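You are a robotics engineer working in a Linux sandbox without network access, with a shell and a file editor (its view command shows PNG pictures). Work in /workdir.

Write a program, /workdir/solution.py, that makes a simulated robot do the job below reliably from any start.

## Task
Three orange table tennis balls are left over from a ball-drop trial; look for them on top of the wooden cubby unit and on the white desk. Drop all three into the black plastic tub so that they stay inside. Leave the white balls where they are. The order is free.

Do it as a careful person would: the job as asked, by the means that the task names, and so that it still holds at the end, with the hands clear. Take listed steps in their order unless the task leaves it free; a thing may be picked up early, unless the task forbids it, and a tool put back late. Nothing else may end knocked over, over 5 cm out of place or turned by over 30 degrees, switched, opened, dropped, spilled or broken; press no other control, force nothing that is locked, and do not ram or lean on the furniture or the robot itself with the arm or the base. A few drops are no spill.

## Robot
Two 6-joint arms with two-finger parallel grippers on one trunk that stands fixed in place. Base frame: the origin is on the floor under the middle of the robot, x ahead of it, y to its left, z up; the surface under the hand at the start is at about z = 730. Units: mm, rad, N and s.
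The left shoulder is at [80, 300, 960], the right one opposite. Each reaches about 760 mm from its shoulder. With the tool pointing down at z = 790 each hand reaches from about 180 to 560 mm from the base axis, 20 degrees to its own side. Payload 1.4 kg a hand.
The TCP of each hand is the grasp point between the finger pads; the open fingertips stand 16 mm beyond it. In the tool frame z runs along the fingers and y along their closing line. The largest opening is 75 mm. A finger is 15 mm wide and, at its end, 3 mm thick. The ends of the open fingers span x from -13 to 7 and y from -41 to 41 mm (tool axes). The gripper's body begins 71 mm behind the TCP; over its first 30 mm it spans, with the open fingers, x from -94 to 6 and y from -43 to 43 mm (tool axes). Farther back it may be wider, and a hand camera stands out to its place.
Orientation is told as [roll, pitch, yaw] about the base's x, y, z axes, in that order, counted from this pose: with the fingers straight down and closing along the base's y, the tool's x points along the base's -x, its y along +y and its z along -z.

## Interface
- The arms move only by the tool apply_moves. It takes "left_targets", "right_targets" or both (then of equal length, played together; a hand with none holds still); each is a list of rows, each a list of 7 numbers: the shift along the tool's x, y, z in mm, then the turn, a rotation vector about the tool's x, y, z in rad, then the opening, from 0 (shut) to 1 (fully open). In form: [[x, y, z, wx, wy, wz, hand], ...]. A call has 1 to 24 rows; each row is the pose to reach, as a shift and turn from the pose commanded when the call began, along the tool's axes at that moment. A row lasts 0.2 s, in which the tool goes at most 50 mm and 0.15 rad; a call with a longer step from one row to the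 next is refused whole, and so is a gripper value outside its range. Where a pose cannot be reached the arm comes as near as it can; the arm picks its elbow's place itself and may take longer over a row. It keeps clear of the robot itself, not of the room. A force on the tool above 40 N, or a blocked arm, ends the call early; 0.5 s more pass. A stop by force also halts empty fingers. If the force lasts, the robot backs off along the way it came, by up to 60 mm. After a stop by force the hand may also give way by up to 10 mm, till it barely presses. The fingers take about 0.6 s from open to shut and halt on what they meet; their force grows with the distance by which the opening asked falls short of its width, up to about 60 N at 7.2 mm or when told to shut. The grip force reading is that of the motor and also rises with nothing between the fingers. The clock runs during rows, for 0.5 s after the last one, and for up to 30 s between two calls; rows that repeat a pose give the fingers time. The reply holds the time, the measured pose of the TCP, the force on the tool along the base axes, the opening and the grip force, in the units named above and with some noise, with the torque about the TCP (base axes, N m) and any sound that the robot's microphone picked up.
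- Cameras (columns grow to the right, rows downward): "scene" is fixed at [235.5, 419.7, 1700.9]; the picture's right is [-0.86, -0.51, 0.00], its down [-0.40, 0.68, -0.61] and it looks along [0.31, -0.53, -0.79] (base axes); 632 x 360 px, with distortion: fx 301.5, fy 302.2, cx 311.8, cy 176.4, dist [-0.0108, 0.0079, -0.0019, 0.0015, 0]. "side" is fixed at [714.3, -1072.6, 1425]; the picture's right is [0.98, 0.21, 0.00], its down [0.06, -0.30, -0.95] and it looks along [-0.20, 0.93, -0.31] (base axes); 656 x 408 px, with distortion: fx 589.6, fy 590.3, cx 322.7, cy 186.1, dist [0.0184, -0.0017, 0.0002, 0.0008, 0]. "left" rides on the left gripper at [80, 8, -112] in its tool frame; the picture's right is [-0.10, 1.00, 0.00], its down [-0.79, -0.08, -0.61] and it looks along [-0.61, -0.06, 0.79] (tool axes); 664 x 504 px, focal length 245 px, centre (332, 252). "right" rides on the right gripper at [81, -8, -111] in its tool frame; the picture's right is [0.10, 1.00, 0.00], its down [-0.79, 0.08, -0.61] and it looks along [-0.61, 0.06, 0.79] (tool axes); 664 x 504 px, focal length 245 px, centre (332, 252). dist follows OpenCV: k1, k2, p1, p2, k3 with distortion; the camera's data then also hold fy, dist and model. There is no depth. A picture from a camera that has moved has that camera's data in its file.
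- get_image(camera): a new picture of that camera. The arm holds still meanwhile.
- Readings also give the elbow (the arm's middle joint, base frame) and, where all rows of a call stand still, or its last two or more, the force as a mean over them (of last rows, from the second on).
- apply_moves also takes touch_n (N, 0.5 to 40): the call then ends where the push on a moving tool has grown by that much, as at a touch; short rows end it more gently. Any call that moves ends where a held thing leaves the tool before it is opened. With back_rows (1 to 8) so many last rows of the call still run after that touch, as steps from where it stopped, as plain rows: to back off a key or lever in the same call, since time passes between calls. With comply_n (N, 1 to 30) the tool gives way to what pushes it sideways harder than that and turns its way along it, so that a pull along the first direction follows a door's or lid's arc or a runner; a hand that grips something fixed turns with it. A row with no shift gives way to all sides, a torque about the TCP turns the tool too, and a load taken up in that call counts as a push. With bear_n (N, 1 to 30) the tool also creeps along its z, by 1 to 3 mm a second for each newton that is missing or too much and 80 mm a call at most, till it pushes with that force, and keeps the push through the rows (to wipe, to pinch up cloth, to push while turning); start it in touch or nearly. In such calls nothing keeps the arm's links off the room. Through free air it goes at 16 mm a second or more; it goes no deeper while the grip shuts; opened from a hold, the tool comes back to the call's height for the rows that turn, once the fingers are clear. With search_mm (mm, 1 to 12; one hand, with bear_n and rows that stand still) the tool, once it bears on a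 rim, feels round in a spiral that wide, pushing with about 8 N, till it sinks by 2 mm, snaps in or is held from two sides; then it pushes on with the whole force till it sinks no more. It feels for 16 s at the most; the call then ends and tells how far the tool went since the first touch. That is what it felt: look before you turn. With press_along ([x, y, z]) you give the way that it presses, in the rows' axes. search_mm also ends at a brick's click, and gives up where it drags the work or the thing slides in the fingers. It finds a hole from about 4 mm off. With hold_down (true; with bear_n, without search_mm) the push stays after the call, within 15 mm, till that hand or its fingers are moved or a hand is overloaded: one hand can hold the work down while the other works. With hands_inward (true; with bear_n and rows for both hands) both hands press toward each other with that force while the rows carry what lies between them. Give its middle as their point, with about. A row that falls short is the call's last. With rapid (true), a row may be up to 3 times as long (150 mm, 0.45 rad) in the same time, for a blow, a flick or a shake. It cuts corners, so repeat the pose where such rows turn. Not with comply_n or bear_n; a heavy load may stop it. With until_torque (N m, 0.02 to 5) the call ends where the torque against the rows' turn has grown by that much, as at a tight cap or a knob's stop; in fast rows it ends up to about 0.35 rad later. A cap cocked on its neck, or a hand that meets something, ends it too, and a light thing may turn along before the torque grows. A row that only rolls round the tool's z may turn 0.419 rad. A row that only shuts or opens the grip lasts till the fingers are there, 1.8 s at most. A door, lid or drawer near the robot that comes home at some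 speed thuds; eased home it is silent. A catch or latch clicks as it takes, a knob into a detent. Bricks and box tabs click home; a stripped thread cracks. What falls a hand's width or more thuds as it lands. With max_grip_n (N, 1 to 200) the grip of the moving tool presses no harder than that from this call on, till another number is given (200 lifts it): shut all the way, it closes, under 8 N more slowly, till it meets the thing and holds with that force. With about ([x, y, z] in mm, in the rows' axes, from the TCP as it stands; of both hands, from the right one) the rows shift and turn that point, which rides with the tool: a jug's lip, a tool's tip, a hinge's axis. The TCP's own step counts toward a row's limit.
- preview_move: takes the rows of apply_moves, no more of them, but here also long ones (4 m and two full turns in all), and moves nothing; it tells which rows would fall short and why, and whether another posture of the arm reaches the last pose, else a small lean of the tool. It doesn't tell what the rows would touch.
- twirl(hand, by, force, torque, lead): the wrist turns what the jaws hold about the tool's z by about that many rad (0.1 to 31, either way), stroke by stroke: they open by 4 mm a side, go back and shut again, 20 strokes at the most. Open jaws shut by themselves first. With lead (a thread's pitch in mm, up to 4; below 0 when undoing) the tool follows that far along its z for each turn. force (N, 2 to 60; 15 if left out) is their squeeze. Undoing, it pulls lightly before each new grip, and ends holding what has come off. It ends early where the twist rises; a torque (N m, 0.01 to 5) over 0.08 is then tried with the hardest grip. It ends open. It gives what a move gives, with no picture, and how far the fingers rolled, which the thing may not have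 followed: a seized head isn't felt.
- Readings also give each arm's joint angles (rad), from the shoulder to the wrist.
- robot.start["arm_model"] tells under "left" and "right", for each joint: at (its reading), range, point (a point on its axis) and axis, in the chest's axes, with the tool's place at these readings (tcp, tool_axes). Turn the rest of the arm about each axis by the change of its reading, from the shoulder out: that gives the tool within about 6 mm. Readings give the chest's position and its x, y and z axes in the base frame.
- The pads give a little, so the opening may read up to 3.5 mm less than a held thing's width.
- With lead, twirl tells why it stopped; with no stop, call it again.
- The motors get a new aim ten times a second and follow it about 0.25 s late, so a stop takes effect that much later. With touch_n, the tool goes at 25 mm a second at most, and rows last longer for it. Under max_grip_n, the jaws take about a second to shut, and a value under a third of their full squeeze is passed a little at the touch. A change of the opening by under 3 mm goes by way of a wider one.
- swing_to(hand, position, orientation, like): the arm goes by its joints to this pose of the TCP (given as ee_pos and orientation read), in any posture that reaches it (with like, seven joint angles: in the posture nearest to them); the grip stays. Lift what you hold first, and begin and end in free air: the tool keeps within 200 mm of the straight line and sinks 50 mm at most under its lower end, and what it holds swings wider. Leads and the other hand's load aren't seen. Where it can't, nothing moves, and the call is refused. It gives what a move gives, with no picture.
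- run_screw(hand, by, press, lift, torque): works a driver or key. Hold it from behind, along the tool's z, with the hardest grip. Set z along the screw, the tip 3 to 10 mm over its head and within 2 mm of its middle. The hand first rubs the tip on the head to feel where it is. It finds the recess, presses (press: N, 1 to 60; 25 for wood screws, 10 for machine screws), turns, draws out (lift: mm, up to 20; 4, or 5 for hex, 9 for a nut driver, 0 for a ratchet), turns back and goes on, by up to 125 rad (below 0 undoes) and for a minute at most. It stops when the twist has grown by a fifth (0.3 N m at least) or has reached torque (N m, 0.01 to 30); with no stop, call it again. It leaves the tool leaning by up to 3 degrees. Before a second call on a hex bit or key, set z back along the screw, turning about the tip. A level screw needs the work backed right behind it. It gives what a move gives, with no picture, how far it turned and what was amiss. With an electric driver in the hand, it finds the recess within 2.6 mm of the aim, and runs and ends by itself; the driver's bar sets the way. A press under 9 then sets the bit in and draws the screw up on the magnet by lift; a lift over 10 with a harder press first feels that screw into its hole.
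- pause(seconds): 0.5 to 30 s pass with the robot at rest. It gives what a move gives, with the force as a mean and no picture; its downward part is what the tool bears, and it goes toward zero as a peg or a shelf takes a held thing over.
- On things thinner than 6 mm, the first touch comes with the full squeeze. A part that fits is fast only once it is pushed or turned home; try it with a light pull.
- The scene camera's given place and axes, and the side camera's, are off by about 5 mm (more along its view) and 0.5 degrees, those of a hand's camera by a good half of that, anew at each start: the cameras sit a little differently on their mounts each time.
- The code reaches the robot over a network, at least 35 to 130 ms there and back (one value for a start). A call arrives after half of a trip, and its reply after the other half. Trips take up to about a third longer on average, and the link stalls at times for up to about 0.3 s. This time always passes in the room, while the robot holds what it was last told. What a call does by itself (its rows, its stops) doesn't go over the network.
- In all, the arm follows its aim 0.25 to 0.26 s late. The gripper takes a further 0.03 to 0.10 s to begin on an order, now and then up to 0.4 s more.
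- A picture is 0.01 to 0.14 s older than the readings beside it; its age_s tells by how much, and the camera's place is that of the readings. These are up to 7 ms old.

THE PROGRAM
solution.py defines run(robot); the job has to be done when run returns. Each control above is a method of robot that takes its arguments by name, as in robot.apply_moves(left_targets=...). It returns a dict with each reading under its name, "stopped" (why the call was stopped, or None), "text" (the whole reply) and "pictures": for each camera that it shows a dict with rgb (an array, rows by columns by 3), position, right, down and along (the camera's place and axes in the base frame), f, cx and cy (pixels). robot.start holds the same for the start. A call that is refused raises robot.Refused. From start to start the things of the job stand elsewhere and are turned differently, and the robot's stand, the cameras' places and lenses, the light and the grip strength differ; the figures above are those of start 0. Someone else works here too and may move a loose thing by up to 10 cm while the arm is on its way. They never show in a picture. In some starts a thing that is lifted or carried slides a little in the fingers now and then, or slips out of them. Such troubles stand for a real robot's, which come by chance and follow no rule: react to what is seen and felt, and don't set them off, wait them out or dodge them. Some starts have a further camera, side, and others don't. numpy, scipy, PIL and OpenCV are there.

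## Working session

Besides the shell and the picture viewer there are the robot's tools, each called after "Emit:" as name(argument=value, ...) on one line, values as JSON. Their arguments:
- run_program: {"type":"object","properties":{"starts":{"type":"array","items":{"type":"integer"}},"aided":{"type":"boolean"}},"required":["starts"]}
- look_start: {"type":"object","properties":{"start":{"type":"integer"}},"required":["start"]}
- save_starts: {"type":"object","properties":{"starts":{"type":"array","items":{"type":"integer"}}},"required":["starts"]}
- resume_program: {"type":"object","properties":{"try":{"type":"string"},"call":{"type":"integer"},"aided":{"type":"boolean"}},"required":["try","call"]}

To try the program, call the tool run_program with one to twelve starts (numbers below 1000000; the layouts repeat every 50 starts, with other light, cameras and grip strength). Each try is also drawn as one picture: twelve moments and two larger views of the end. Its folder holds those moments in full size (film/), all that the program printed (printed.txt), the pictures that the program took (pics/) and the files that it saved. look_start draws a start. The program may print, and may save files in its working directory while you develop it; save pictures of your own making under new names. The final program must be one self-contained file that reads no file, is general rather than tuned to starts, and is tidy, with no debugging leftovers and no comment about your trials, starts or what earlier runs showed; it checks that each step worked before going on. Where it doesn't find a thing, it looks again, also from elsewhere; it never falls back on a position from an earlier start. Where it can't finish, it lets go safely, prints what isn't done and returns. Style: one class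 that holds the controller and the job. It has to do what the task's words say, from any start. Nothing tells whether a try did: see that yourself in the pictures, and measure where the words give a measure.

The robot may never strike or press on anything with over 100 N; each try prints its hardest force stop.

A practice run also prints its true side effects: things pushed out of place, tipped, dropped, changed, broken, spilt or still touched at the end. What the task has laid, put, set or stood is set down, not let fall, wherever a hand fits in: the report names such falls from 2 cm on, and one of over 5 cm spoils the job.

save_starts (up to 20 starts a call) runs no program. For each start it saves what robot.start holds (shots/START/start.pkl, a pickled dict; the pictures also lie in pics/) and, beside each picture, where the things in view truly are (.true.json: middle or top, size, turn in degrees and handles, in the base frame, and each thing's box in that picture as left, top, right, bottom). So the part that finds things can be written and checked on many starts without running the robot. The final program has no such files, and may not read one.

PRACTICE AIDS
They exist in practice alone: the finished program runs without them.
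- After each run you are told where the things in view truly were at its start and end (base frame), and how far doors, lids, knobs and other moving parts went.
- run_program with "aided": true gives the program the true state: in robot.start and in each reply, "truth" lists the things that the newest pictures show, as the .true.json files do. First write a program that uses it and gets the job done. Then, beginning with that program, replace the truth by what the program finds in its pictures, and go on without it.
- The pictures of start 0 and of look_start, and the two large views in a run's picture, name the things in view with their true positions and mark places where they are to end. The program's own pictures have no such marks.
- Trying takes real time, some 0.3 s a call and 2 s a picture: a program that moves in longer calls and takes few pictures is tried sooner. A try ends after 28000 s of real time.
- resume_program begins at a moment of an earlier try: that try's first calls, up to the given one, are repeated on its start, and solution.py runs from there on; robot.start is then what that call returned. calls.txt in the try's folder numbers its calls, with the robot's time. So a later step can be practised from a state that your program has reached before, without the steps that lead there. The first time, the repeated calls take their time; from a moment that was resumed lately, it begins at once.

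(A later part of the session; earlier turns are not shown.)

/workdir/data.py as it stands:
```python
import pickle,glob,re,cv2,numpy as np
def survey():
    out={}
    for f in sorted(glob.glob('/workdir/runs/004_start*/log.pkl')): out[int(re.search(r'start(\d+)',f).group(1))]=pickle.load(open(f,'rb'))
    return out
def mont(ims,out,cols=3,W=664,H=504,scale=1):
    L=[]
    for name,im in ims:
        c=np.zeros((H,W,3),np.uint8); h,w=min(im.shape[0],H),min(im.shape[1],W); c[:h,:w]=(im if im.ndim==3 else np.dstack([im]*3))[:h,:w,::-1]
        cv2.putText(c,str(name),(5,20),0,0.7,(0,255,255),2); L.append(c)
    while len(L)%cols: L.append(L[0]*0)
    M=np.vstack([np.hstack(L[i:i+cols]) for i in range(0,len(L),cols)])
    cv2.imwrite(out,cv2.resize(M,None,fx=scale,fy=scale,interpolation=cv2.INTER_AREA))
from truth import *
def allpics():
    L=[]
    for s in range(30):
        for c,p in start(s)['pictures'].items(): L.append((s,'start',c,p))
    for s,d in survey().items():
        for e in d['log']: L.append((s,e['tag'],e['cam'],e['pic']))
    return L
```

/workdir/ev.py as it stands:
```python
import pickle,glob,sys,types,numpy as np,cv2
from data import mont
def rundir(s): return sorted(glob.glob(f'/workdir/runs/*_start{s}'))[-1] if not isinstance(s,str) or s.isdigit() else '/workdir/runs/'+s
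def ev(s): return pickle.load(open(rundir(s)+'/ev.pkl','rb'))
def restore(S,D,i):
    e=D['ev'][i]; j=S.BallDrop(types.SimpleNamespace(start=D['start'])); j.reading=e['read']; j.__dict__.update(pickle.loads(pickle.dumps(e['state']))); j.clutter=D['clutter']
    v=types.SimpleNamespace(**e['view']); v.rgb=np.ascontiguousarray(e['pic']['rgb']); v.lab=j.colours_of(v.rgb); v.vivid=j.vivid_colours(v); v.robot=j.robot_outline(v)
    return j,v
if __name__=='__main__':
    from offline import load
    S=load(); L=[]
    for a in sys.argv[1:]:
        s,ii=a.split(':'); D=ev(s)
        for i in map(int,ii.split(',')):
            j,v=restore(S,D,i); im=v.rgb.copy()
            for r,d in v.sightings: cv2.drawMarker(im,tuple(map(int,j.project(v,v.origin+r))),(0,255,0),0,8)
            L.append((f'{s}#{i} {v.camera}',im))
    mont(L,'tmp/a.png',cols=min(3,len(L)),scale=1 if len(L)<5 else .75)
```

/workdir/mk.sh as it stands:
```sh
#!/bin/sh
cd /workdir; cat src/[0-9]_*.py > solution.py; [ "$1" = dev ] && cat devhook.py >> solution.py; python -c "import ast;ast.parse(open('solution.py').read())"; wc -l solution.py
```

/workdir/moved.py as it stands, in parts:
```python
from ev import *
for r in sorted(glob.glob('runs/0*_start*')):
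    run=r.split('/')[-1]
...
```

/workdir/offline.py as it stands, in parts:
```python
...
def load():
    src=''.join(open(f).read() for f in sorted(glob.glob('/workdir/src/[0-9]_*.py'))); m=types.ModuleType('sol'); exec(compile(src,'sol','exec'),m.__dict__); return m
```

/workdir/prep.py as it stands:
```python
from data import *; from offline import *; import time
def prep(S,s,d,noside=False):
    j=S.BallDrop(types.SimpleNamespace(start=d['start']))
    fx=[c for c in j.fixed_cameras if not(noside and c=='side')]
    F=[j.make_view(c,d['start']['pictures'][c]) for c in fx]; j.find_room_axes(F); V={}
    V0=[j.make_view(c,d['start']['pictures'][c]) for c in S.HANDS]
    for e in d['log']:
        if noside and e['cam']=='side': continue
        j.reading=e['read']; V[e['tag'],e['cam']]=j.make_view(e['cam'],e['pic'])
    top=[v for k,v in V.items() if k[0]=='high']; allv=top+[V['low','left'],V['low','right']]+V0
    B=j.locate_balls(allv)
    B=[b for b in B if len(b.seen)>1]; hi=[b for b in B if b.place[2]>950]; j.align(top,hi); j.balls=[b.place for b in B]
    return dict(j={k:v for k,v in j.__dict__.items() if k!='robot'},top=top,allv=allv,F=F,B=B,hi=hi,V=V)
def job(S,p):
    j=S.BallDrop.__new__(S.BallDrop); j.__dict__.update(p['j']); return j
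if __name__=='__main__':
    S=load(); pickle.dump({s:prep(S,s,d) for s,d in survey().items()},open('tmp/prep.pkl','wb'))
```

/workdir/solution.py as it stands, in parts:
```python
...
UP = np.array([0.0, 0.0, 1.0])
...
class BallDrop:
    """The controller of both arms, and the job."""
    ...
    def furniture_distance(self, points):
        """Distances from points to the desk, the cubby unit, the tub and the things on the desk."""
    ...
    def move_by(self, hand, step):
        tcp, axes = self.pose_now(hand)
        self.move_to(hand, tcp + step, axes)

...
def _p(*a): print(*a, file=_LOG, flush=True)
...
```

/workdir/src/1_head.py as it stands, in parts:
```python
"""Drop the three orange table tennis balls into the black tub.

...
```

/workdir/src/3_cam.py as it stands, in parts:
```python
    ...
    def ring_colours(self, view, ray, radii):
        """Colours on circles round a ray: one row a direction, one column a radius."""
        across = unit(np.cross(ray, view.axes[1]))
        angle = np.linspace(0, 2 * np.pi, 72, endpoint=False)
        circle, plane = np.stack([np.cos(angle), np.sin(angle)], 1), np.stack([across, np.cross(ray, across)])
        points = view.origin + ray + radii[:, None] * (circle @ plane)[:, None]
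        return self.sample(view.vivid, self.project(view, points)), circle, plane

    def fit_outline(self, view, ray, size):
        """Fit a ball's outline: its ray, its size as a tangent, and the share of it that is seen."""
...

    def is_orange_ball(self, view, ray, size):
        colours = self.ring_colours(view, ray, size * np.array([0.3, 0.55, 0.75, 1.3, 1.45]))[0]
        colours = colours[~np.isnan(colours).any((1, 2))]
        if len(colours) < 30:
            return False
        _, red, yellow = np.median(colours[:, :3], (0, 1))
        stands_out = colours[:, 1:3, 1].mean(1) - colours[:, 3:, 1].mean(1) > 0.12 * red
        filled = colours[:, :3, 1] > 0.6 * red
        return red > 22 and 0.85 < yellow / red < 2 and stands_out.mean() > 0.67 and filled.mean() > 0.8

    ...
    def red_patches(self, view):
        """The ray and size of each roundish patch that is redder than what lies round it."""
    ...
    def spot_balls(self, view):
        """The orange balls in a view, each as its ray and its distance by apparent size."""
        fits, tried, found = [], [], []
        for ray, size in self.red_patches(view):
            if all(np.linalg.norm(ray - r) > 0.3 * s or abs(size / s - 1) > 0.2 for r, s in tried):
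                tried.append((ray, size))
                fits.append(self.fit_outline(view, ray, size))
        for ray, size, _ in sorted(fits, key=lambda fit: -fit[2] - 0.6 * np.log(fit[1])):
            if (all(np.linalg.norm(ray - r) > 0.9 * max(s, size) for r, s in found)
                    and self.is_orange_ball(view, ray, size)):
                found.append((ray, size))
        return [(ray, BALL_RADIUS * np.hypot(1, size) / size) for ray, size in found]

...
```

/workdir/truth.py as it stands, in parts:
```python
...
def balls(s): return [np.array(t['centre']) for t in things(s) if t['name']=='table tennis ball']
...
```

View /workdir/tmp/a.png

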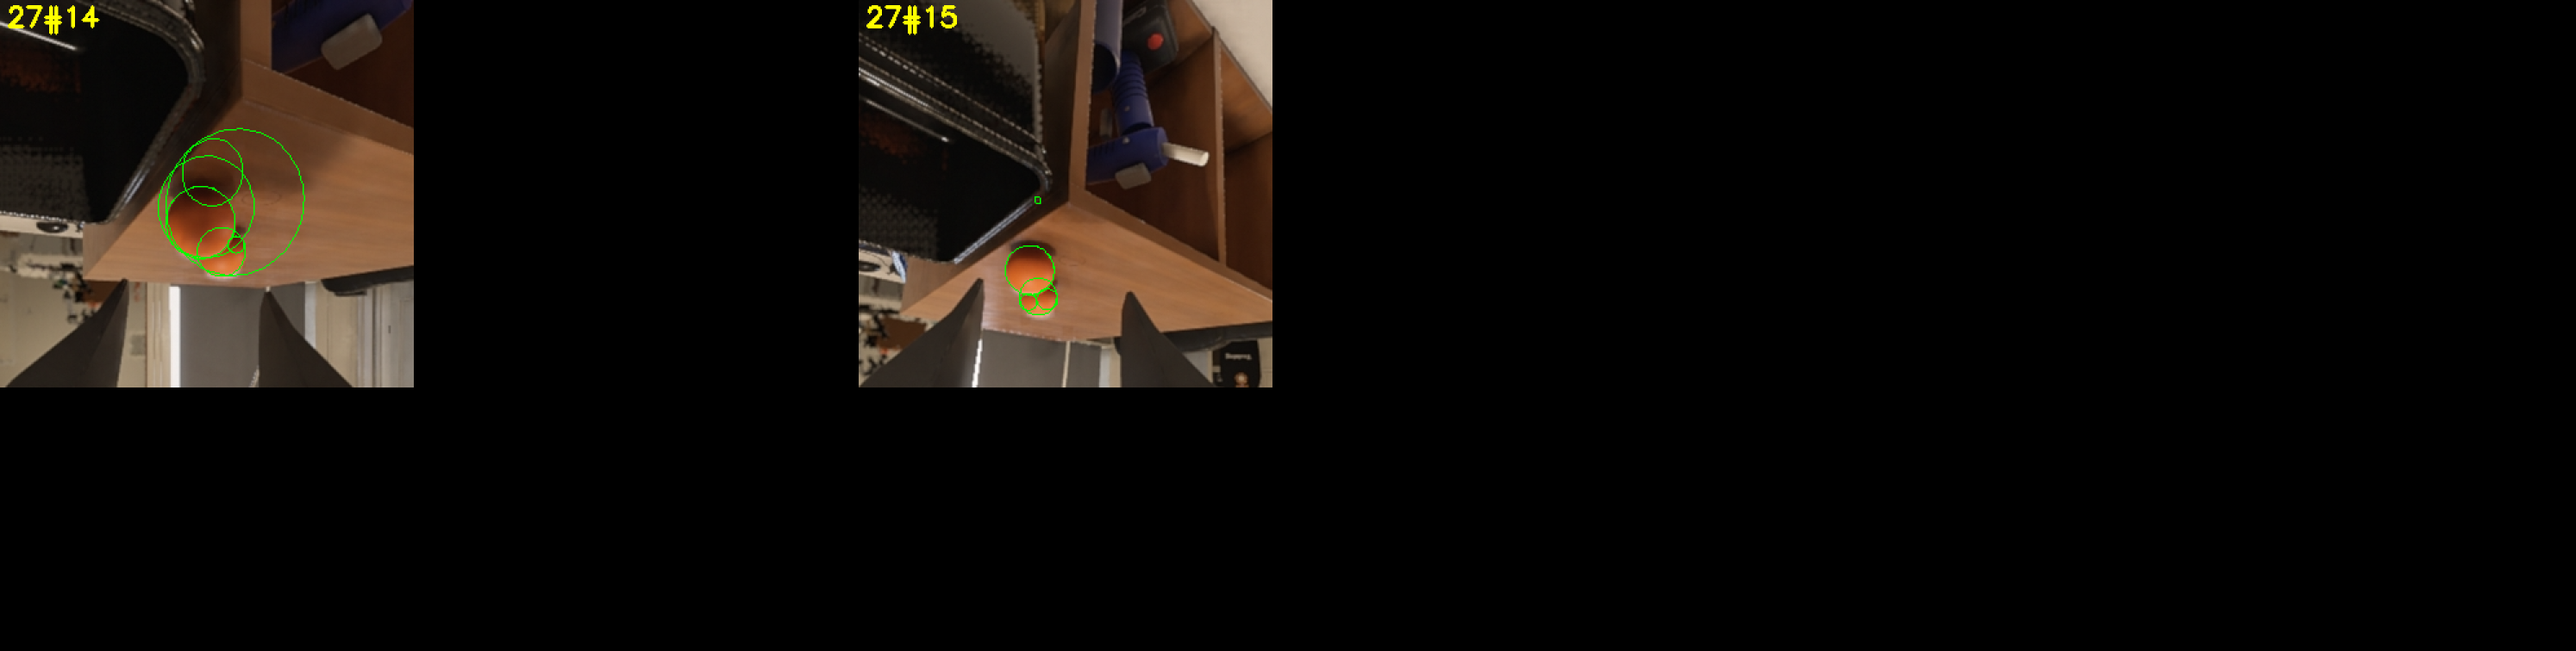

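```bash
cd /workdir && cat > t23.py <<'EOF'
from ev import *; from offline import load; from multiprocessing import Pool
S=load(); cv2.setNumThreads(1)
def one_(run):
    D=ev(run); out=[]
    for i,e in enumerate(D['ev'][:42]):
        j,v=restore(S,D,i); fits=[];tried=[]
        T=[np.array(t['centre'],float) for t in e['truth'] if t['name']=='table tennis ball']
        T=[t for t in T if not (t[2]<760 and t[0]>600)]
        for ray,size in j.red_patches(v):
            if all(np.linalg.norm(ray-r)>0.3*s_ or abs(size/s_-1)>0.2 for r,s_ in tried):
                tried.append((ray,size)); fits.append(j.fit_outline(v,ray,size))
        C=[]
        for ray,size,sh in fits:
            if not j.is_orange_ball(v,ray,size): continue
            c=j.ring_colours(v,ray,size*np.array([0.3,0.55,0.75,1.3,1.45]))[0]; c=c[~np.isnan(c).any((1,2))]
            l,red,yel=np.median(c[:,:3],(0,1)); sp=np.subtract(*np.percentile(c[:,:3,1],[85,15]))/red
            p=v.origin+ray*20*np.hypot(1,size)/size
            k=[n for n,t in enumerate(T) if np.linalg.norm(np.cross(t-v.origin,ray))<18+0.01*np.linalg.norm(t-v.origin) and abs((t-p)@ray)<14+0.12*np.linalg.norm(t-v.origin)]
            C.append(dict(ray=ray,size=size,sh=sh,red=red,sp=sp,p=p,k=k[0] if k else -1,px=size*v.focal[0]))
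        out.append((run,i,e['cam'],len(T),C))
    return out
if __name__=='__main__':
    runs=[r.split('/')[-1] for r in sorted(glob.glob('runs/0*_start*')) if glob.glob(r+'/ev.pkl') and '013'<=r.split('/')[-1]<'017']
    pickle.dump(sum(Pool(2).map(one_,runs,1),[]),open('tmp/cands.pkl','wb'))
EOF
time OMP_NUM_THREADS=1 python t23.py; cat > t24.py <<'EOF'
import pickle,numpy as np
R=pickle.load(open('tmp/cands.pkl','rb')); print(len(R))
def pick(C,key,keep):
    f=[]
    for c in sorted(filter(keep,C),key=key):
        if all(np.linalg.norm(c['ray']-o['ray'])>0.9*max(c['size'],o['size']) for o in f): f.append(c)
    return f
def test(name,key,keep=lambda c:True,show=False):
    g=0;b=[]
    for run,i,cam,n,C in R:
        f=pick(C,key,keep); g+=len({c['k'] for c in f if c['k']>=0})
        b+=[(run,i,cam[0],round(c['px']),round(c['sh'],2),round(c['red']),round(c['sp'],2)) for c in f if c['k']<0 and 140<c['p'][0]<1150 and abs(c['p'][1])<800 and 640<c['p'][2]<1300]
    print(name,g,len(b)); 
    if show: print(b)
k0=lambda c:-c['sh']-0.6*np.log(c['size'])
test('now',k0,show=True)
for t in (0.28,0.32,0.36,0.4): test(f'sh>{t}',k0,lambda c:c['sh']>t)
for t in (0.5,0.7): test(f'sp<{t}',k0,lambda c:c['sp']<t)
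for a in (0.6,0.8,1,1.2): test(f'log {a}',lambda c:-np.log(c['sh'])-a*np.log(c['size']))
G=np.array([(c['sh'],c['sp'],c['red']) for *_,C in R for c in pick(C,k0,lambda c:True) if c['k']>=0]); print(np.percentile(G,[0,0.5,1,5,50,95,99,100],axis=0).round(2).T)
EOF
python t24.py
```

```text
824
now 1260 180
[('013_start0', 15, 'l', 27, np.float64(0.23), 25, np.float64(0.29)), ('013_start0', 16, 'l', 18, np.float64(0.26), 29, np.float64(0.19)), ('013_start28', 1, 'r', 5, np.float64(0.56), 37, np.float64(0.3)), ('013_start28', 12, 'l', 40, np.float64(0.8), 35, np.float64(0.27)), ('013_start28', 12, 'l', 36, np.float64(0.57), 35, np.float64(0.18)), ('013_start28', 13, 'l', 15, np.float64(0.33), 22, np.float64(0.37)), ('013_start28', 15, 'l', 21, np.float64(0.25), 22, np.float64(0.16)), ('013_start28', 16, 'l', 20, np.float64(0.26), 24, np.float64(0.13)), ('013_start28', 17, 'l', 29, np.float64(0.19), 24, np.float64(0.25)), ('013_start28', 18, 'l', 29, np.float64(0.19), 22, np.float64(0.3)), ('013_start28', 21, 'l', 14, np.float64(0.77), 29, np.float64(0.06)), ('013_start28', 24, 'l', 18, np.float64(0.26), 26, np.float64(0.18)), ('013_start28', 25, 'l', 27, np.float64(0.2), 24, np.float64(0.45)), ('013_start28', 26, 'l', 22, np.float64(0.22), 26, np.float64(0.68)), ('013_start28', 34, 's', 7, np.float64(0.53), 34, np.float64(0.34)), ('013_start28', 35, 'l', 36, np.float64(0.59), 35, np.float64(0.21)), ('013_start4', 1, 'r', 7, np.float64(0.62), 30, np.float64(0.54)), ('013_start4', 17, 'l', 22, np.float64(0.25), 27, np.float64(0.22)), ('013_start4', 18, 'l', 20, np.float64(0.25), 28, np.float64(0.17)), ('013_start4', 28, 'r', 10, np.float64(0.53), 32, np.float64(0.18)), ('013_start4', 28, 'r', 10, np.float64(0.42), 24, np.float64(0.41)), ('013_start5', 5, 's', 16, np.float64(0.37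), 24, np.float64(0.29)), ('013_start5', 5, 's', 12, np.float64(0.43), 24, np.float64(0.15)), ('013_start5', 12, 'r', 6, np.float64(0.44), 35, np.float64(0.59)), ('013_start5', 12, 'r', 5, np.float64(0.56), 41, np.float64(0.16)), ('013_start5', 16, 'r', 15, np.float64(0.35), 27, np.float64(0.89)), ('013_start5', 18, 'r', 10, np.float64(0.44), 39, np.float64(0.41)), ('013_start5', 18, 'r', 7, np.float64(0.47), 41, np.float64(0.13)), ('013_start5', 26, 's', 16, np.float64(0.39), 24, np.float64(0.29)), ('013_start5', 26, 's', 12, np.float64(0.45), 23, np.float64(0.16)), ('013_start6', 5, 's', 16, np.float64(0.39), 23, np.float64(0.31)), ('013_start6', 5, 's', 13, np.float64(0.4), 24, np.float64(0.21)), ('013_start6', 13, 'r', 18, np.float64(0.64), 41, np.float64(0.2)), ('013_start6', 13, 'r', 12, np.float64(0.63), 41, np.float64(0.19)), ('013_start6', 14, 'r', 17, np.float64(0.27), 26, np.float64(0.16)), ('013_start6', 15, 'r', 19, np.float64(0.3), 28, np.float64(0.23)), ('013_start6', 21, 'r', 15, np.float64(0.84), 42, np.float64(0.17)), ('013_start6', 21, 'r', 15, np.float64(0.81), 43, np.float64(0.09)), ('013_start6', 21, 'r', 12, np.float64(0.63), 41, np.float64(0.22)), ('013_start6', 23, 'l', 17, np.float64(0.35), 24, np.float64(0.16)), ('013_start6', 24, 'l', 21, np.float64(0.27), 24, np.float64(0.1)), ('013_start6', 26, 'l', 22, np.float64(0.27), 27, np.float64(0.15)), ('013_start7', 14, 'r', 13, np.float64(0.36), 23, np.float64(0.23)), ('013_start7', 15, 'r', 11, np.float64(0.53), 30, np.float64(0.14)), ('013_start7', 16, 'r', 10, np.float64(0.44), 33, np.float64(0.15)), ('014_start10', 14, 'l', 16, np.float64(0.36), 24, np.float64(0.22)), ('014_start10', 15, 'l', 17, np.float64(0.32), 25, np.float64(0.27)), ('014_start10', 16, 'l', 22, np.float64(0.26), 26, np.float64(0.46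)), ('014_start10', 22, 'l', 11, np.float64(0.43), 23, np.float64(0.18)), ('014_start10', 23, 'l', 13, np.float64(0.35), 27, np.float64(0.13)), ('014_start10', 24, 'l', 19, np.float64(0.28), 25, np.float64(0.36)), ('014_start11', 5, 's', 14, np.float64(0.42), 23, np.float64(0.3)), ('014_start11', 5, 's', 13, np.float64(0.42), 23, np.float64(0.23)), ('014_start11', 7, 'r', 14, np.float64(0.37), 27, np.float64(0.16)), ('014_start11', 7, 'r', 9, np.float64(0.52), 27, np.float64(0.1)), ('014_start11', 10, 'r', 16, np.float64(0.38), 37, np.float64(0.08)), ('014_start11', 24, 'l', 18, np.float64(0.28), 24, np.float64(0.26)), ('014_start11', 25, 'l', 20, np.float64(0.26), 27, np.float64(0.15)), ('014_start11', 26, 'l', 18, np.float64(0.28), 29, np.float64(0.15)), ('014_start12', 5, 's', 13, np.float64(0.46), 23, np.float64(0.07)), ('014_start12', 7, 'r', 21, np.float64(0.29), 25, np.float64(0.35)), ('014_start12', 8, 'r', 19, np.float64(0.32), 26, np.float64(0.29)), ('014_start12', 9, 'r', 18, np.float64(0.32), 30, np.float64(0.31)), ('014_start12', 10, 'r', 13, np.float64(0.3), 33, np.float64(0.24)), ('014_start12', 15, 'l', 17, np.float64(0.24), 28, np.float64(0.27)), ('014_start12', 16, 'l', 19, np.float64(0.3), 27, np.float64(0.25)), ('014_start12', 17, 'l', 16, np.float64(0.28), 31, np.float64(0.15)), ('014_start12', 18, 'l', 17, np.float64(0.28), 32, np.float64(0.28)), ('014_start12', 28, 'r', 9, np.float64(0.46), 38, np.float64(0.68)), ('014_start12', 28, 'r', 8, np.float64(0.47), 33, np.float64(0.49)), ('014_start13', 5, 's', 13, np.float64(0.5), 25, np.float64(0.15)), ('014_start13', 5, 's', 14, np.float64(0.42), 26, np.float64(0.11)), ('014_start13', 7, 'r', 13, np.float64(0.41), 23, np.float64(0.16)), ('014_start13', 8, 'r', 16, np.float64(0.3), 24, np.float64(0.26)),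 ('014_start13', 28, 'r', 8, np.float64(0.42), 35, np.float64(0.07)), ('014_start8', 5, 's', 13, np.float64(0.45), 23, np.float64(0.13)), ('014_start8', 5, 's', 13, np.float64(0.43), 24, np.float64(0.08)), ('014_start8', 15, 'r', 9, np.float64(0.5), 31, np.float64(0.14)), ('014_start8', 16, 'r', 7, np.float64(0.46), 33, np.float64(0.09)), ('014_start8', 20, 'r', 8, np.float64(0.48), 32, np.float64(0.08)), ('014_start8', 23, 'l', 14, np.float64(0.3), 27, np.float64(0.21)), ('014_start9', 14, 'r', 8, np.float64(0.47), 23, np.float64(0.19)), ('014_start9', 15, 'r', 13, np.float64(0.42), 23, np.float64(0.17)), ('014_start9', 24, 'r', 11, np.float64(0.51), 25, np.float64(0.24)), ('015_start14', 14, 'l', 17, np.float64(0.33), 27, np.float64(0.09)), ('015_start14', 15, 'l', 11, np.float64(0.68), 43, np.float64(0.08)), ('015_start14', 16, 'l', 13, np.float64(0.34), 34, np.float64(0.18)), ('015_start14', 17, 'l', 29, np.float64(0.25), 23, np.float64(0.27)), ('015_start14', 19, 'l', 12, np.float64(0.74), 44, np.float64(0.07)), ('015_start14', 19, 'l', 10, np.float64(0.69), 42, np.float64(0.05)), ('015_start14', 24, 'l', 8, np.float64(0.42), 34, np.float64(0.17)), ('015_start15', 5, 's', 15, np.float64(0.41), 24, np.float64(0.19)), ('015_start15', 5, 's', 15, np.float64(0.39), 25, np.float64(0.1)), ('015_start16', 5, 's', 14, np.float64(0.42), 24, np.float64(0.1)), ('015_start16', 5, 's', 14, np.float64(0.42), 22, np.float64(0.13)), ('015_start16', 12, 'r', 29, np.float64(0.26), 23, np.float64(0.84)), ('015_start16', 14, 'l', 26, np.float64(0.27), 24, np.float64(0.22)), ('015_start16', 15, 'l', 27, np.float64(0.29), 25, np.float64(0.29)), ('015_start16', 16, 'l', 22, np.float64(0.31), 27, np.float64(0.18)), ('015_start16', 17, 'l', 24, np.float64(0.33), 27, np.float64(0.2)), ('015_start16',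 18, 'l', 24, np.float64(0.31), 27, np.float64(0.26)), ('015_start16', 19, 'l', 26, np.float64(0.29), 23, np.float64(0.29)), ('015_start16', 23, 'l', 21, np.float64(0.27), 27, np.float64(0.26)), ('015_start16', 24, 'l', 20, np.float64(0.34), 26, np.float64(0.24)), ('015_start17', 6, 'r', 19, np.float64(0.27), 26, np.float64(0.21)), ('015_start17', 25, 'l', 21, np.float64(0.25), 27, np.float64(0.27)), ('015_start17', 26, 'l', 17, np.float64(0.32), 28, np.float64(0.21)), ('015_start18', 1, 'r', 7, np.float64(0.61), 30, np.float64(0.3)), ('015_start18', 16, 'r', 11, np.float64(0.45), 29, np.float64(0.17)), ('015_start18', 17, 'r', 9, np.float64(0.57), 39, np.float64(0.07)), ('015_start18', 17, 'r', 9, np.float64(0.45), 38, np.float64(0.09)), ('015_start18', 18, 'r', 7, np.float64(0.5), 38, np.float64(0.15)), ('015_start18', 23, 'l', 21, np.float64(0.24), 27, np.float64(0.24)), ('015_start18', 24, 'l', 21, np.float64(0.23), 27, np.float64(0.2)), ('015_start18', 25, 'l', 21, np.float64(0.27), 30, np.float64(0.23)), ('015_start18', 26, 'l', 19, np.float64(0.29), 30, np.float64(0.23)), ('015_start19', 5, 's', 14, np.float64(0.42), 26, np.float64(0.21)), ('015_start19', 5, 's', 11, np.float64(0.47), 26, np.float64(0.14)), ('015_start19', 6, 'r', 23, np.float64(0.23), 23, np.float64(0.61)), ('015_start19', 7, 'r', 15, np.float64(0.44), 28, np.float64(0.18)), ('015_start19', 8, 'r', 14, np.float64(0.41), 30, np.float64(0.28)), ('015_start19', 9, 'r', 14, np.float64(0.34), 34, np.float64(0.47)), ('015_start20', 5, 's', 14, np.float64(0.35), 24, np.float64(0.1)), ('015_start20', 15, 'l', 19, np.float64(0.27), 25, np.float64(0.25)), ('015_start20', 16, 'l', 13, np.float64(0.42), 29, np.float64(0.18)), ('015_start20', 23, 'l', 19, np.float64(0.29), 23, np.float64(0.25)), ('015_start20',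 24, 'l', 17, np.float64(0.31), 26, np.float64(0.29)), ('015_start20', 25, 'l', 21, np.float64(0.22), 24, np.float64(0.33)), ('015_start20', 33, 'r', 5, np.float64(0.5), 32, np.float64(0.23)), ('015_start20', 35, 's', 30, np.float64(0.5), 22, np.float64(0.92)), ('015_start21', 15, 'l', 18, np.float64(0.34), 23, np.float64(0.13)), ('015_start21', 16, 'l', 22, np.float64(0.25), 24, np.float64(0.14)), ('015_start21', 16, 'l', 14, np.float64(0.39), 23, np.float64(0.2)), ('015_start21', 17, 'l', 22, np.float64(0.26), 26, np.float64(0.12)), ('015_start21', 17, 'l', 12, np.float64(0.4), 25, np.float64(0.23)), ('015_start21', 18, 'l', 20, np.float64(0.29), 27, np.float64(0.12)), ('015_start21', 22, 'l', 14, np.float64(0.37), 24, np.float64(0.17)), ('015_start21', 23, 'l', 15, np.float64(0.36), 24, np.float64(0.16)), ('015_start21', 24, 'l', 18, np.float64(0.3), 25, np.float64(0.22)), ('015_start21', 25, 'l', 14, np.float64(0.33), 31, np.float64(0.17)), ('015_start21', 26, 'l', 17, np.float64(0.25), 30, np.float64(0.23)), ('016_start22', 5, 's', 15, np.float64(0.37), 23, np.float64(0.17)), ('016_start22', 9, 'r', 11, np.float64(0.44), 30, np.float64(0.16)), ('016_start22', 10, 'r', 13, np.float64(0.39), 29, np.float64(0.24)), ('016_start22', 20, 'r', 11, np.float64(0.42), 36, np.float64(0.39)), ('016_start22', 20, 'r', 9, np.float64(0.43), 33, np.float64(0.17)), ('016_start22', 28, 'r', 12, np.float64(0.48), 29, np.float64(0.17)), ('016_start24', 0, 'l', 8, np.float64(0.58), 41, np.float64(0.09)), ('016_start24', 12, 'r', 18, np.float64(0.28), 26, np.float64(0.77)), ('016_start24', 13, 'r', 11, np.float64(0.46), 35, np.float64(0.07)), ('016_start24', 13, 'r', 7, np.float64(0.48), 35, np.float64(0.16)), ('016_start24', 14, 'r', 17, np.float64(0.29), 22, np.float64(0.47)), ('016_start24',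 15, 'r', 16, np.float64(0.32), 27, np.float64(0.16)), ('016_start25', 14, 'r', 21, np.float64(0.25), 24, np.float64(0.25)), ('016_start25', 15, 'r', 21, np.float64(0.44), 25, np.float64(0.35)), ('016_start25', 16, 'r', 23, np.float64(0.37), 24, np.float64(0.35)), ('016_start25', 17, 'r', 23, np.float64(0.26), 26, np.float64(0.34)), ('016_start25', 18, 'r', 13, np.float64(0.47), 31, np.float64(0.14)), ('016_start25', 18, 'r', 15, np.float64(0.35), 22, np.float64(1.17)), ('016_start25', 22, 'l', 16, np.float64(0.35), 24, np.float64(0.16)), ('016_start25', 23, 'l', 21, np.float64(0.25), 23, np.float64(0.31)), ('016_start25', 24, 'l', 18, np.float64(0.23), 26, np.float64(0.17)), ('016_start25', 25, 'l', 18, np.float64(0.32), 30, np.float64(0.13)), ('016_start25', 26, 'l', 18, np.float64(0.28), 30, np.float64(0.19)), ('016_start25', 28, 'l', 36, np.float64(0.55), 39, np.float64(0.18)), ('016_start25', 29, 'l', 11, np.float64(0.49), 24, np.float64(0.13)), ('016_start25', 35, 'l', 36, np.float64(0.57), 39, np.float64(0.16)), ('016_start26', 0, 'l', 11, np.float64(0.46), 23, np.float64(0.84)), ('016_start26', 14, 'r', 20, np.float64(0.27), 23, np.float64(0.3)), ('016_start26', 15, 'r', 20, np.float64(0.29), 23, np.float64(0.4)), ('016_start26', 16, 'r', 18, np.float64(0.3), 27, np.float64(0.31)), ('016_start26', 23, 'l', 23, np.float64(0.23), 25, np.float64(0.31)), ('016_start26', 24, 'l', 24, np.float64(0.21), 25, np.float64(0.24)), ('016_start26', 25, 'l', 19, np.float64(0.31), 31, np.float64(0.13)), ('016_start26', 26, 'l', 20, np.float64(0.27), 31, np.float64(0.16)), ('016_start27', 14, 'r', 49, np.float64(0.26), 23, np.float64(0.94)), ('016_start27', 18, 'r', 16, np.float64(0.28), 32, np.float64(0.17)), ('016_start27', 24, 'r', 21, np.float64(0.27), 23, np.float64(0.24)),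 ('016_start29', 7, 'l', 18, np.float64(0.27), 26, np.float64(0.09)), ('016_start29', 8, 'l', 20, np.float64(0.27), 26, np.float64(0.24))]
sh>0.28 1263 149
sh>0.32 1263 120
sh>0.36 1262 96
sh>0.4 1262 80
sp<0.5 1257 183
sp<0.7 1264 176
log 0.6 1257 190
log 0.8 1261 184
log 1 1264 179
log 1.2 1262 180
[[2.000e-01 4.400e-01 4.900e-01 5.500e-01 7.000e-01 8.100e-01 8.500e-01
  9.300e-01]
 [3.000e-02 4.000e-02 4.000e-02 5.000e-02 1.400e-01 3.500e-01 5.000e-01
  9.800e-01]
 [2.400e+01 2.628e+01 2.722e+01 3.042e+01 3.693e+01 4.163e+01 4.328e+01
  4.532e+01]]
real	1m6.648s
user	2m4.421s
sys	0m2.007s
```

```bash
cd /workdir && cat >> t24.py <<'EOF'
print()
for t in (10,11,12,13,14,15,16): test(f'prod>{t}',k0,lambda c:c['sh']>0.38 and c['sh']*c['red']>t)
print(sorted((round(float(c['sh']*c['red']),1),run[-7:],i,cam[0],round(c['px'])) for run,i,cam,n,C in R for c in pick(C,k0,lambda c:c['sh']>.38) if c['k']>=0)[:14])
EOF
python t24.py | tail -8
```

```text
prod>10 1262 76
prod>11 1263 65
prod>12 1263 60
prod>13 1263 50
prod>14 1262 48
prod>15 1261 42
prod>16 1257 36
[(13.8, 'start22', 20, 'r', 17), (14.8, 'start10', 29, 'l', 19), (15.3, 'start18', 16, 'r', 19), (15.4, 'start11', 9, 'r', 25), (15.4, 'start13', 3, 'r', 8), (15.5, 'start26', 20, 'r', 18), (15.9, 'start18', 14, 'r', 17), (16.1, 'start10', 5, 's', 9), (16.4, 'start22', 8, 'r', 31), (16.8, '_start7', 13, 'r', 12), (17.1, '_start7', 28, 'r', 12), (17.2, '_start9', 5, 's', 9), (17.2, 'start27', 12, 'r', 15), (17.3, 'start27', 14, 'r', 18)]
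```

```bash
cd /workdir && (OMP_NUM_THREADS=1 python t19.py 015 | tail -4 | cut -c1-400); python - <<'EOF'
p='src/3_cam.py'; s=open(p).read()
s=s.replace('''        for ray, size, _ in sorted(fits, key=lambda fit: -fit[2] - 0.6 * np.log(fit[1])):
            if (all(np.linalg.norm(ray - r) > 0.9 * max(s, size) for r, s in found)
                    and self.is_orange_ball(view, ray, size)):
''','''        for ray, size, share in sorted(fits, key=lambda fit: -fit[2] - 0.6 * np.log(fit[1])):
            if (share > 0.38 and all(np.linalg.norm(ray - r) > 0.9 * max(s, size) for r, s in found)
                    and self.is_orange_ball(view, ray, size, least_red=max(22, 11.5 / share))):
''')
s=s.replace("def is_orange_ball(self, view, ray, size):","def is_orange_ball(self, view, ray, size, least_red):")
s=s.replace("return red > 22 and","return red > least_red and")
open(p,'w').write(s)
EOF
(OMP_NUM_THREADS=1 python t19.py 015 | tail -4| cut -c1-400); OMP_NUM_THREADS=1 python t12.py | tail -8 | cut -c1-300
```

```text
near 297 [286 290 285] [('01514', 14, '..x'), ('01515', 27, 'xx.'), ('01516', 14, '.x.'), ('01516', 15, '.x.'), ('01516', 22, 'x.x'), ('01516', 23, '.x.'), ('01518', 14, '.x.'), ('01518', 15, '..x'), ('01518', 23, '..x'), ('01521', 22, '..x'), ('01622', 22, '..x'), ('01624', 18, 'x..'), ('01624', 22, '..x'), ('01625', 17, 'x..')]
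held 123 [121 123 123] [('01625', 29, 'x..'), ('01627', 26, 'x..')]
near 297 [287 291 286] [('01515', 27, 'xx.'), ('01516', 14, '.x.'), ('01516', 15, '.x.'), ('01516', 22, 'x..'), ('01516', 23, '.x.'), ('01518', 14, '.x.'), ('01518', 15, '..x'), ('01518', 23, '..x'), ('01521', 22, '..x'), ('01622', 22, '..x'), ('01624', 18, 'x..'), ('01624', 22, '..x'), ('01625', 17, 'x..'), ('01625', 22, '..x')]
held 123 [121 122 122] [('01625', 29, 'xxx'), ('01627', 26, 'x..')]
hand possible 76.0 hits [68. 74. 75. 75.] fp [ 3.  2. 11. 34.] bias [0.016 0.017 0.021 0.042] rms [0.03  0.032 0.042 0.068]
fixed possible 67.0 hits [62. 66. 67. 65.] fp [ 0.  1.  9. 22.] bias [ 0.    -0.    -0.002  0.004] rms [0.013 0.016 0.023 0.056]
```

```bash
cd /workdir && python t22.py 25:29 15:27 16:14,15,23 18:14 | awk '!s[$1 $2 $3 $4 $5]++' | cut -c1-120; python - <<'EOF'
import cv2
im=cv2.imread('tmp/a.png'); print(im.shape)
h,w=im.shape[0]//2,im.shape[1]//3
import numpy as np
cv2.imwrite('tmp/a.png',np.vstack([np.hstack([im[r*h:r*h+450,c*w:c*w+480] for c in range(3)]) for r in range(2)]))
EOF
```

```text
(756, 2988, 3)Traceback (most recent call last):
  File "/workdir/t22.py", line 12, in <module>
    ok=j.is_orange_ball(v,ray,size)
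TypeError: BallDrop.is_orange_ball() missing 1 required positional argument: 'least_red'
```

View /workdir/tmp/a.png

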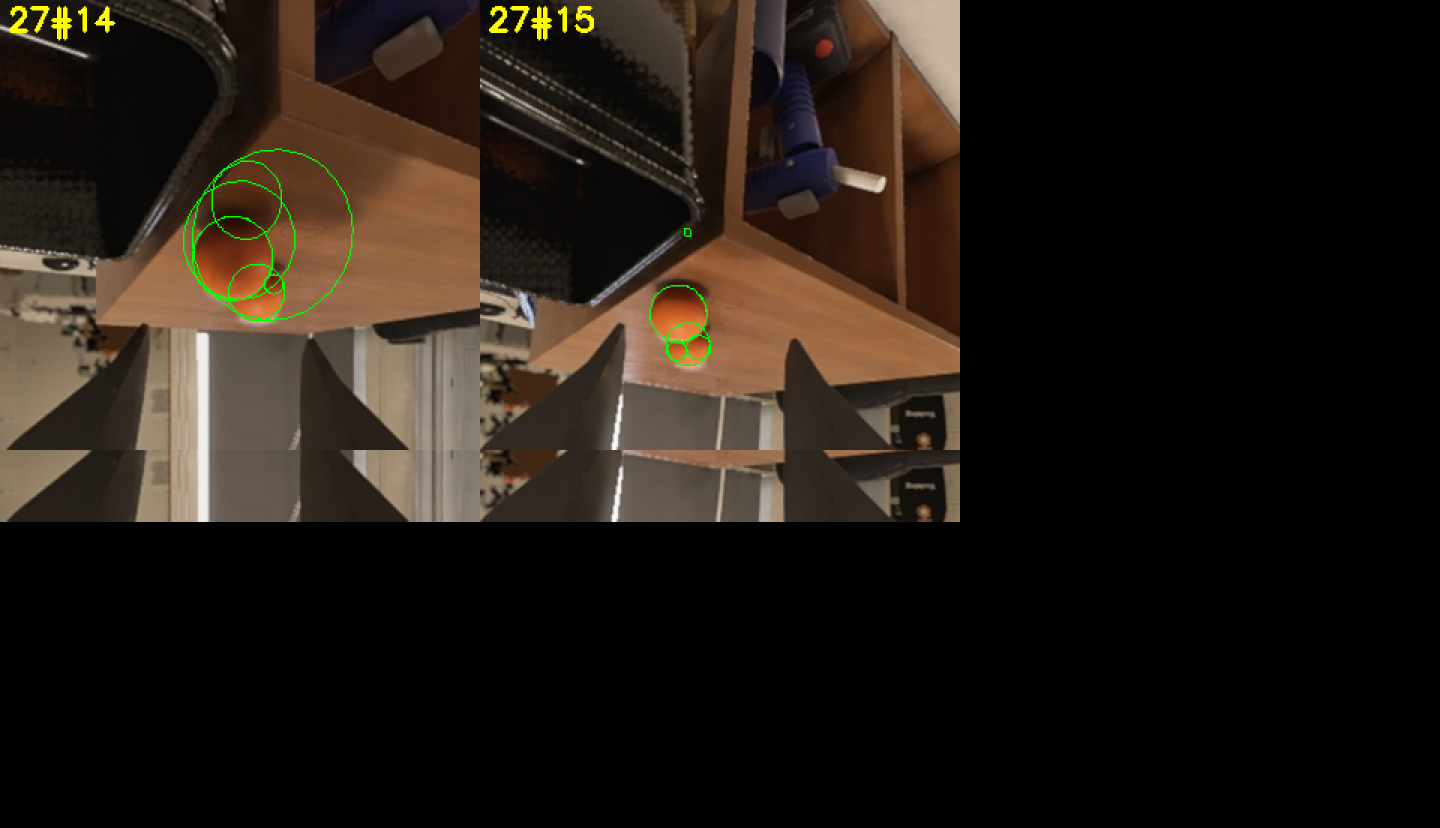

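```bash
cd /workdir && sed -i 's/j.is_orange_ball(v,ray,size)/j.is_orange_ball(v,ray,size,22)/' t22.py t23.py && sed -i "s|^mont(L.*|L+=[('',L[0][1]*0)]*(-len(L)%3); cv2.imwrite('tmp/a.png',cv2.resize(np.vstack([np.hstack([cv2.putText(im,n,(3,14),0,.45,(255,255,0)) for n,im in L[k:k+3]]) for k in range(0,len(L),3)]),None,fx=1.3,fy=1.3)[...,::-1])|" t22.py && python t22.py 25:29 15:27 16:14,15,23 18:14 | awk '!s[$1 $2 $3 $4 $5]++' | cut -c1-120
```

```text
25:29 29 [332. 244.] r36.6 share0.35 L37 red37 y/r1.17 so1.00 fill1.00 spread0.13
25:29 29 [325. 239.] r28.8 share0.24 L38 red38 y/r1.18 so0.94 fill1.00 spread0.06
25:29 29 [274. 233.] r11.4 share0.49 L18 red24 y/r1.40 so0.71 fill1.00 spread0.13
25:29 29 [274. 233.] r11.3 share0.49 L18 red24 y/r1.40 so0.69 fill1.00 spread0.13
15:27 27 [325. 156.] r23.4 share0.71 L50 red37 y/r1.23 so1.00 fill1.00 spread0.23
15:27 27 [325. 157.] r23.6 share0.66 L50 red37 y/r1.23 so1.00 fill1.00 spread0.23
15:27 27 [325. 157.] r23.1 share0.44 L51 red36 y/r1.24 so1.00 fill1.00 spread0.24
16:14,15,23 14 [451. 151.] r25.2 share0.69 L57 red44 y/r1.15 so1.00 fill1.00 spread0.13
16:14,15,23 14 [333. 173.] r24.4 share0.62 L63 red44 y/r1.23 so1.00 fill1.00 spread0.18
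16:14,15,23 14 [334. 172.] r25.3 share0.53 L63 red44 y/r1.24 so1.00 fill1.00 spread0.20
16:14,15,23 14 [451. 151.] r24.8 share0.50 L57 red44 y/r1.15 so1.00 fill1.00 spread0.13
16:14,15,23 14 [328. 170.] r28.9 share0.24 L60 red42 y/r1.21 so1.00 fill0.91 spread0.29
16:14,15,23 14 [441.  93.] r25.8 share0.27 L46 red24 y/r1.39 so0.82 fill1.00 spread0.22
16:14,15,23 14 [450.  90.] r20.0 share0.36 L46 red25 y/r1.39 so0.69 fill1.00 spread0.19
16:14,15,23 14 [331. 182.] r16.3 share0.40 L64 red46 y/r1.24 so0.72 fill1.00 spread0.12
16:14,15,23 14 [332. 184.] r15.4 share0.41 L65 red46 y/r1.23 so0.74 fill1.00 spread0.13
16:14,15,23 14 [444. 164.] r15.4 share0.37 L58 red45 y/r1.14 so0.69 fill1.00 spread0.08
16:14,15,23 14 [327. 182.] r14.9 share0.37 L61 red46 y/r1.20 so0.78 fill1.00 spread0.08
16:14,15,23 14 [ 7. 29.] r2.4 share0.54 L84 red25 y/r1.65 so0.69 fill1.00 spread0.07
16:14,15,23 15 [465. 167.] r28.6 share0.71 L50 red43 y/r1.08 so1.00 fill1.00 spread0.07
16:14,15,23 15 [332. 188.] r29.5 share0.56 L59 red43 y/r1.21 so1.00 fill1.00 spread0.13
16:14,15,23 15 [332. 188.] r29.4 share0.54 L59 red43 y/r1.21 so1.00 fill1.00 spread0.14
16:14,15,23 15 [466. 167.] r28.0 share0.52 L50 red43 y/r1.09 so1.00 fill1.00 spread0.07
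16:14,15,23 15 [449. 108.] r26.7 share0.29 L42 red25 y/r1.38 so0.79 fill0.98 spread0.29
16:14,15,23 15 [471.  96.] r22.9 share0.32 L43 red25 y/r1.38 so0.85 fill1.00 spread0.26
16:14,15,23 15 [459. 101.] r23.9 share0.23 L42 red26 y/r1.35 so0.83 fill1.00 spread0.22
16:14,15,23 15 [333. 203.] r15.7 share0.38 L62 red45 y/r1.22 so0.68 fill1.00 spread0.07
16:14,15,23 23 [334. 188.] r29.4 share0.54 L58 red42 y/r1.19 so1.00 fill1.00 spread0.14
16:14,15,23 23 [324. 187.] r20.6 share0.33 L51 red43 y/r1.10 so0.78 fill1.00 spread0.10
16:14,15,23 23 [331. 132.] r20.8 share0.27 L56 red27 y/r1.33 so0.83 fill1.00 spread0.26
18:14 14 [333. 155.] r25.6 share0.51 L41 red36 y/r1.19 so0.92 fill1.00 spread0.17
18:14 14 [334. 154.] r25.0 share0.52 L40 red36 y/r1.18 so0.89 fill1.00 spread0.16
18:14 14 [334. 155.] r25.0 share0.52 L40 red36 y/r1.18 so0.89 fill1.00 spread0.16
18:14 14 [305. 169.] r17.2 share0.48 L50 red33 y/r1.22 so0.74 fill0.97 spread0.28
18:14 14 [326. 148.] r17.3 share0.36 L33 red37 y/r1.12 so0.72 fill1.00 spread0.08
18:14 14 [301. 168.] r13.3 share0.38 L47 red34 y/r1.15 so0.75 fill1.00 spread0.19
18:14 14 [297. 165.] r9.2 share0.50 L34 red35 y/r1.05 so0.88 fill1.00 spread0.11
18:14 14 [297. 161.] r8.0 share0.50 L25 red35 y/r0.94 so0.68 fill1.00 spread0.17
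```

View /workdir/tmp/a.png

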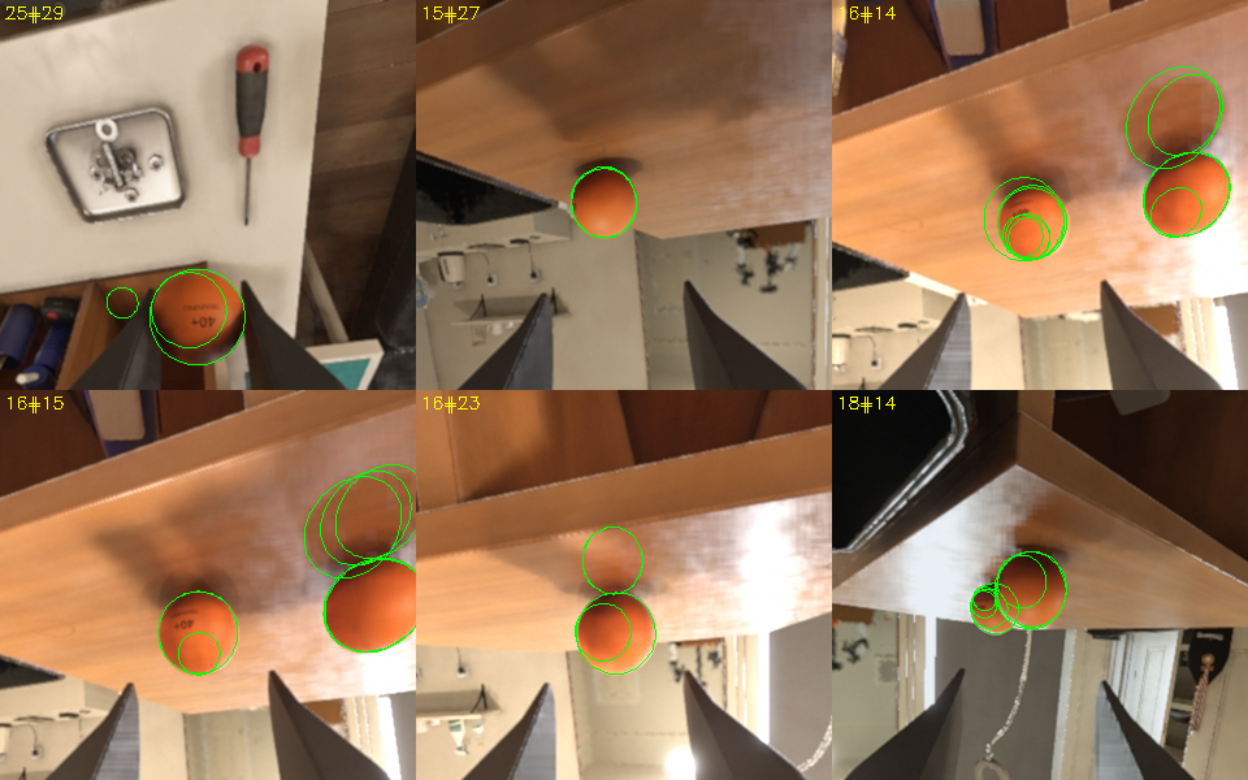

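```bash
cd /workdir && python - <<'EOF'
p='src/3_cam.py'; s=open(p).read()
s=s.replace("if (share > 0.38 and all(","if (all(").replace("max(22, 11.5 / share)","max(22, 11.5 / max(share, 0.01))")
open(p,'w').write(s)
import pickle
for r in ('1001','2052','3103','40154','50005','606'): print(sorted(pickle.load(open(f'runs/017_start{r}/ev.pkl','rb'))['start']['pictures']),end=' ')
EOF
cat > faults.py <<'EOF'

# ---- fault injection (practice only)
_N = dict(pick=0, deliver=0); _rng = np.random.default_rng(int(_tm.time()))
_init = BallDrop.__init__
def _init2(self, robot):
    _init(self, robot); self.fixed_cameras = ["scene"]
BallDrop.__init__ = _init2
_best = BallDrop.best_grasp
def _best2(self):
    if self.balls and not self.failures and _N["pick"] < 6:
        b = self.balls[_rng.integers(len(self.balls))] if len(self.balls) < 3 else _best(self).ball
        for _ in range(200):
            a = _rng.uniform(0, 6.28); d = _rng.uniform(25, 100) * np.array([np.cos(a), np.sin(a), 0]); c = b + d
            if self.furniture_distance(c) > 14 and self.furniture_distance(c - 25 * UP) < 8 and self.furniture_distance(c + 60 * UP) > 50 and all(np.linalg.norm(c - o) > 60 for o in self.balls if o is not b) and 270 < c[0] < 680:
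                b += d; _p("FAULT model ball moved", d); break
    _N["pick"] += 1
    return _best(self)
BallDrop.best_grasp = _best2
_back = BallDrop.back_off
def _back2(self, grasp):
    h = grasp.hand
    if self.held[h] is not None:
        _N["deliver"] += 1
        if _N["deliver"] in SLIPS:
            self.move_by(h, 14 * UP); _p("FAULT slip")
            self.robot.apply_moves(**{h + "_targets": [[0, 0, 0, 0, 0, 0, 0.62]] * 3})
    return _back(self, grasp)
BallDrop.back_off = _back2
SLIPS = (1, 3)
EOF
./mk.sh dev; cat faults.py >> solution.py
```

```text
['left', 'right', 'scene', 'side'] ['left', 'right', 'scene', 'side'] ['left', 'right', 'scene', 'side'] ['left', 'right', 'scene', 'side'] ['left', 'right', 'scene', 'side'] ['left', 'right', 'scene', 'side'] 1351 solution.py
```

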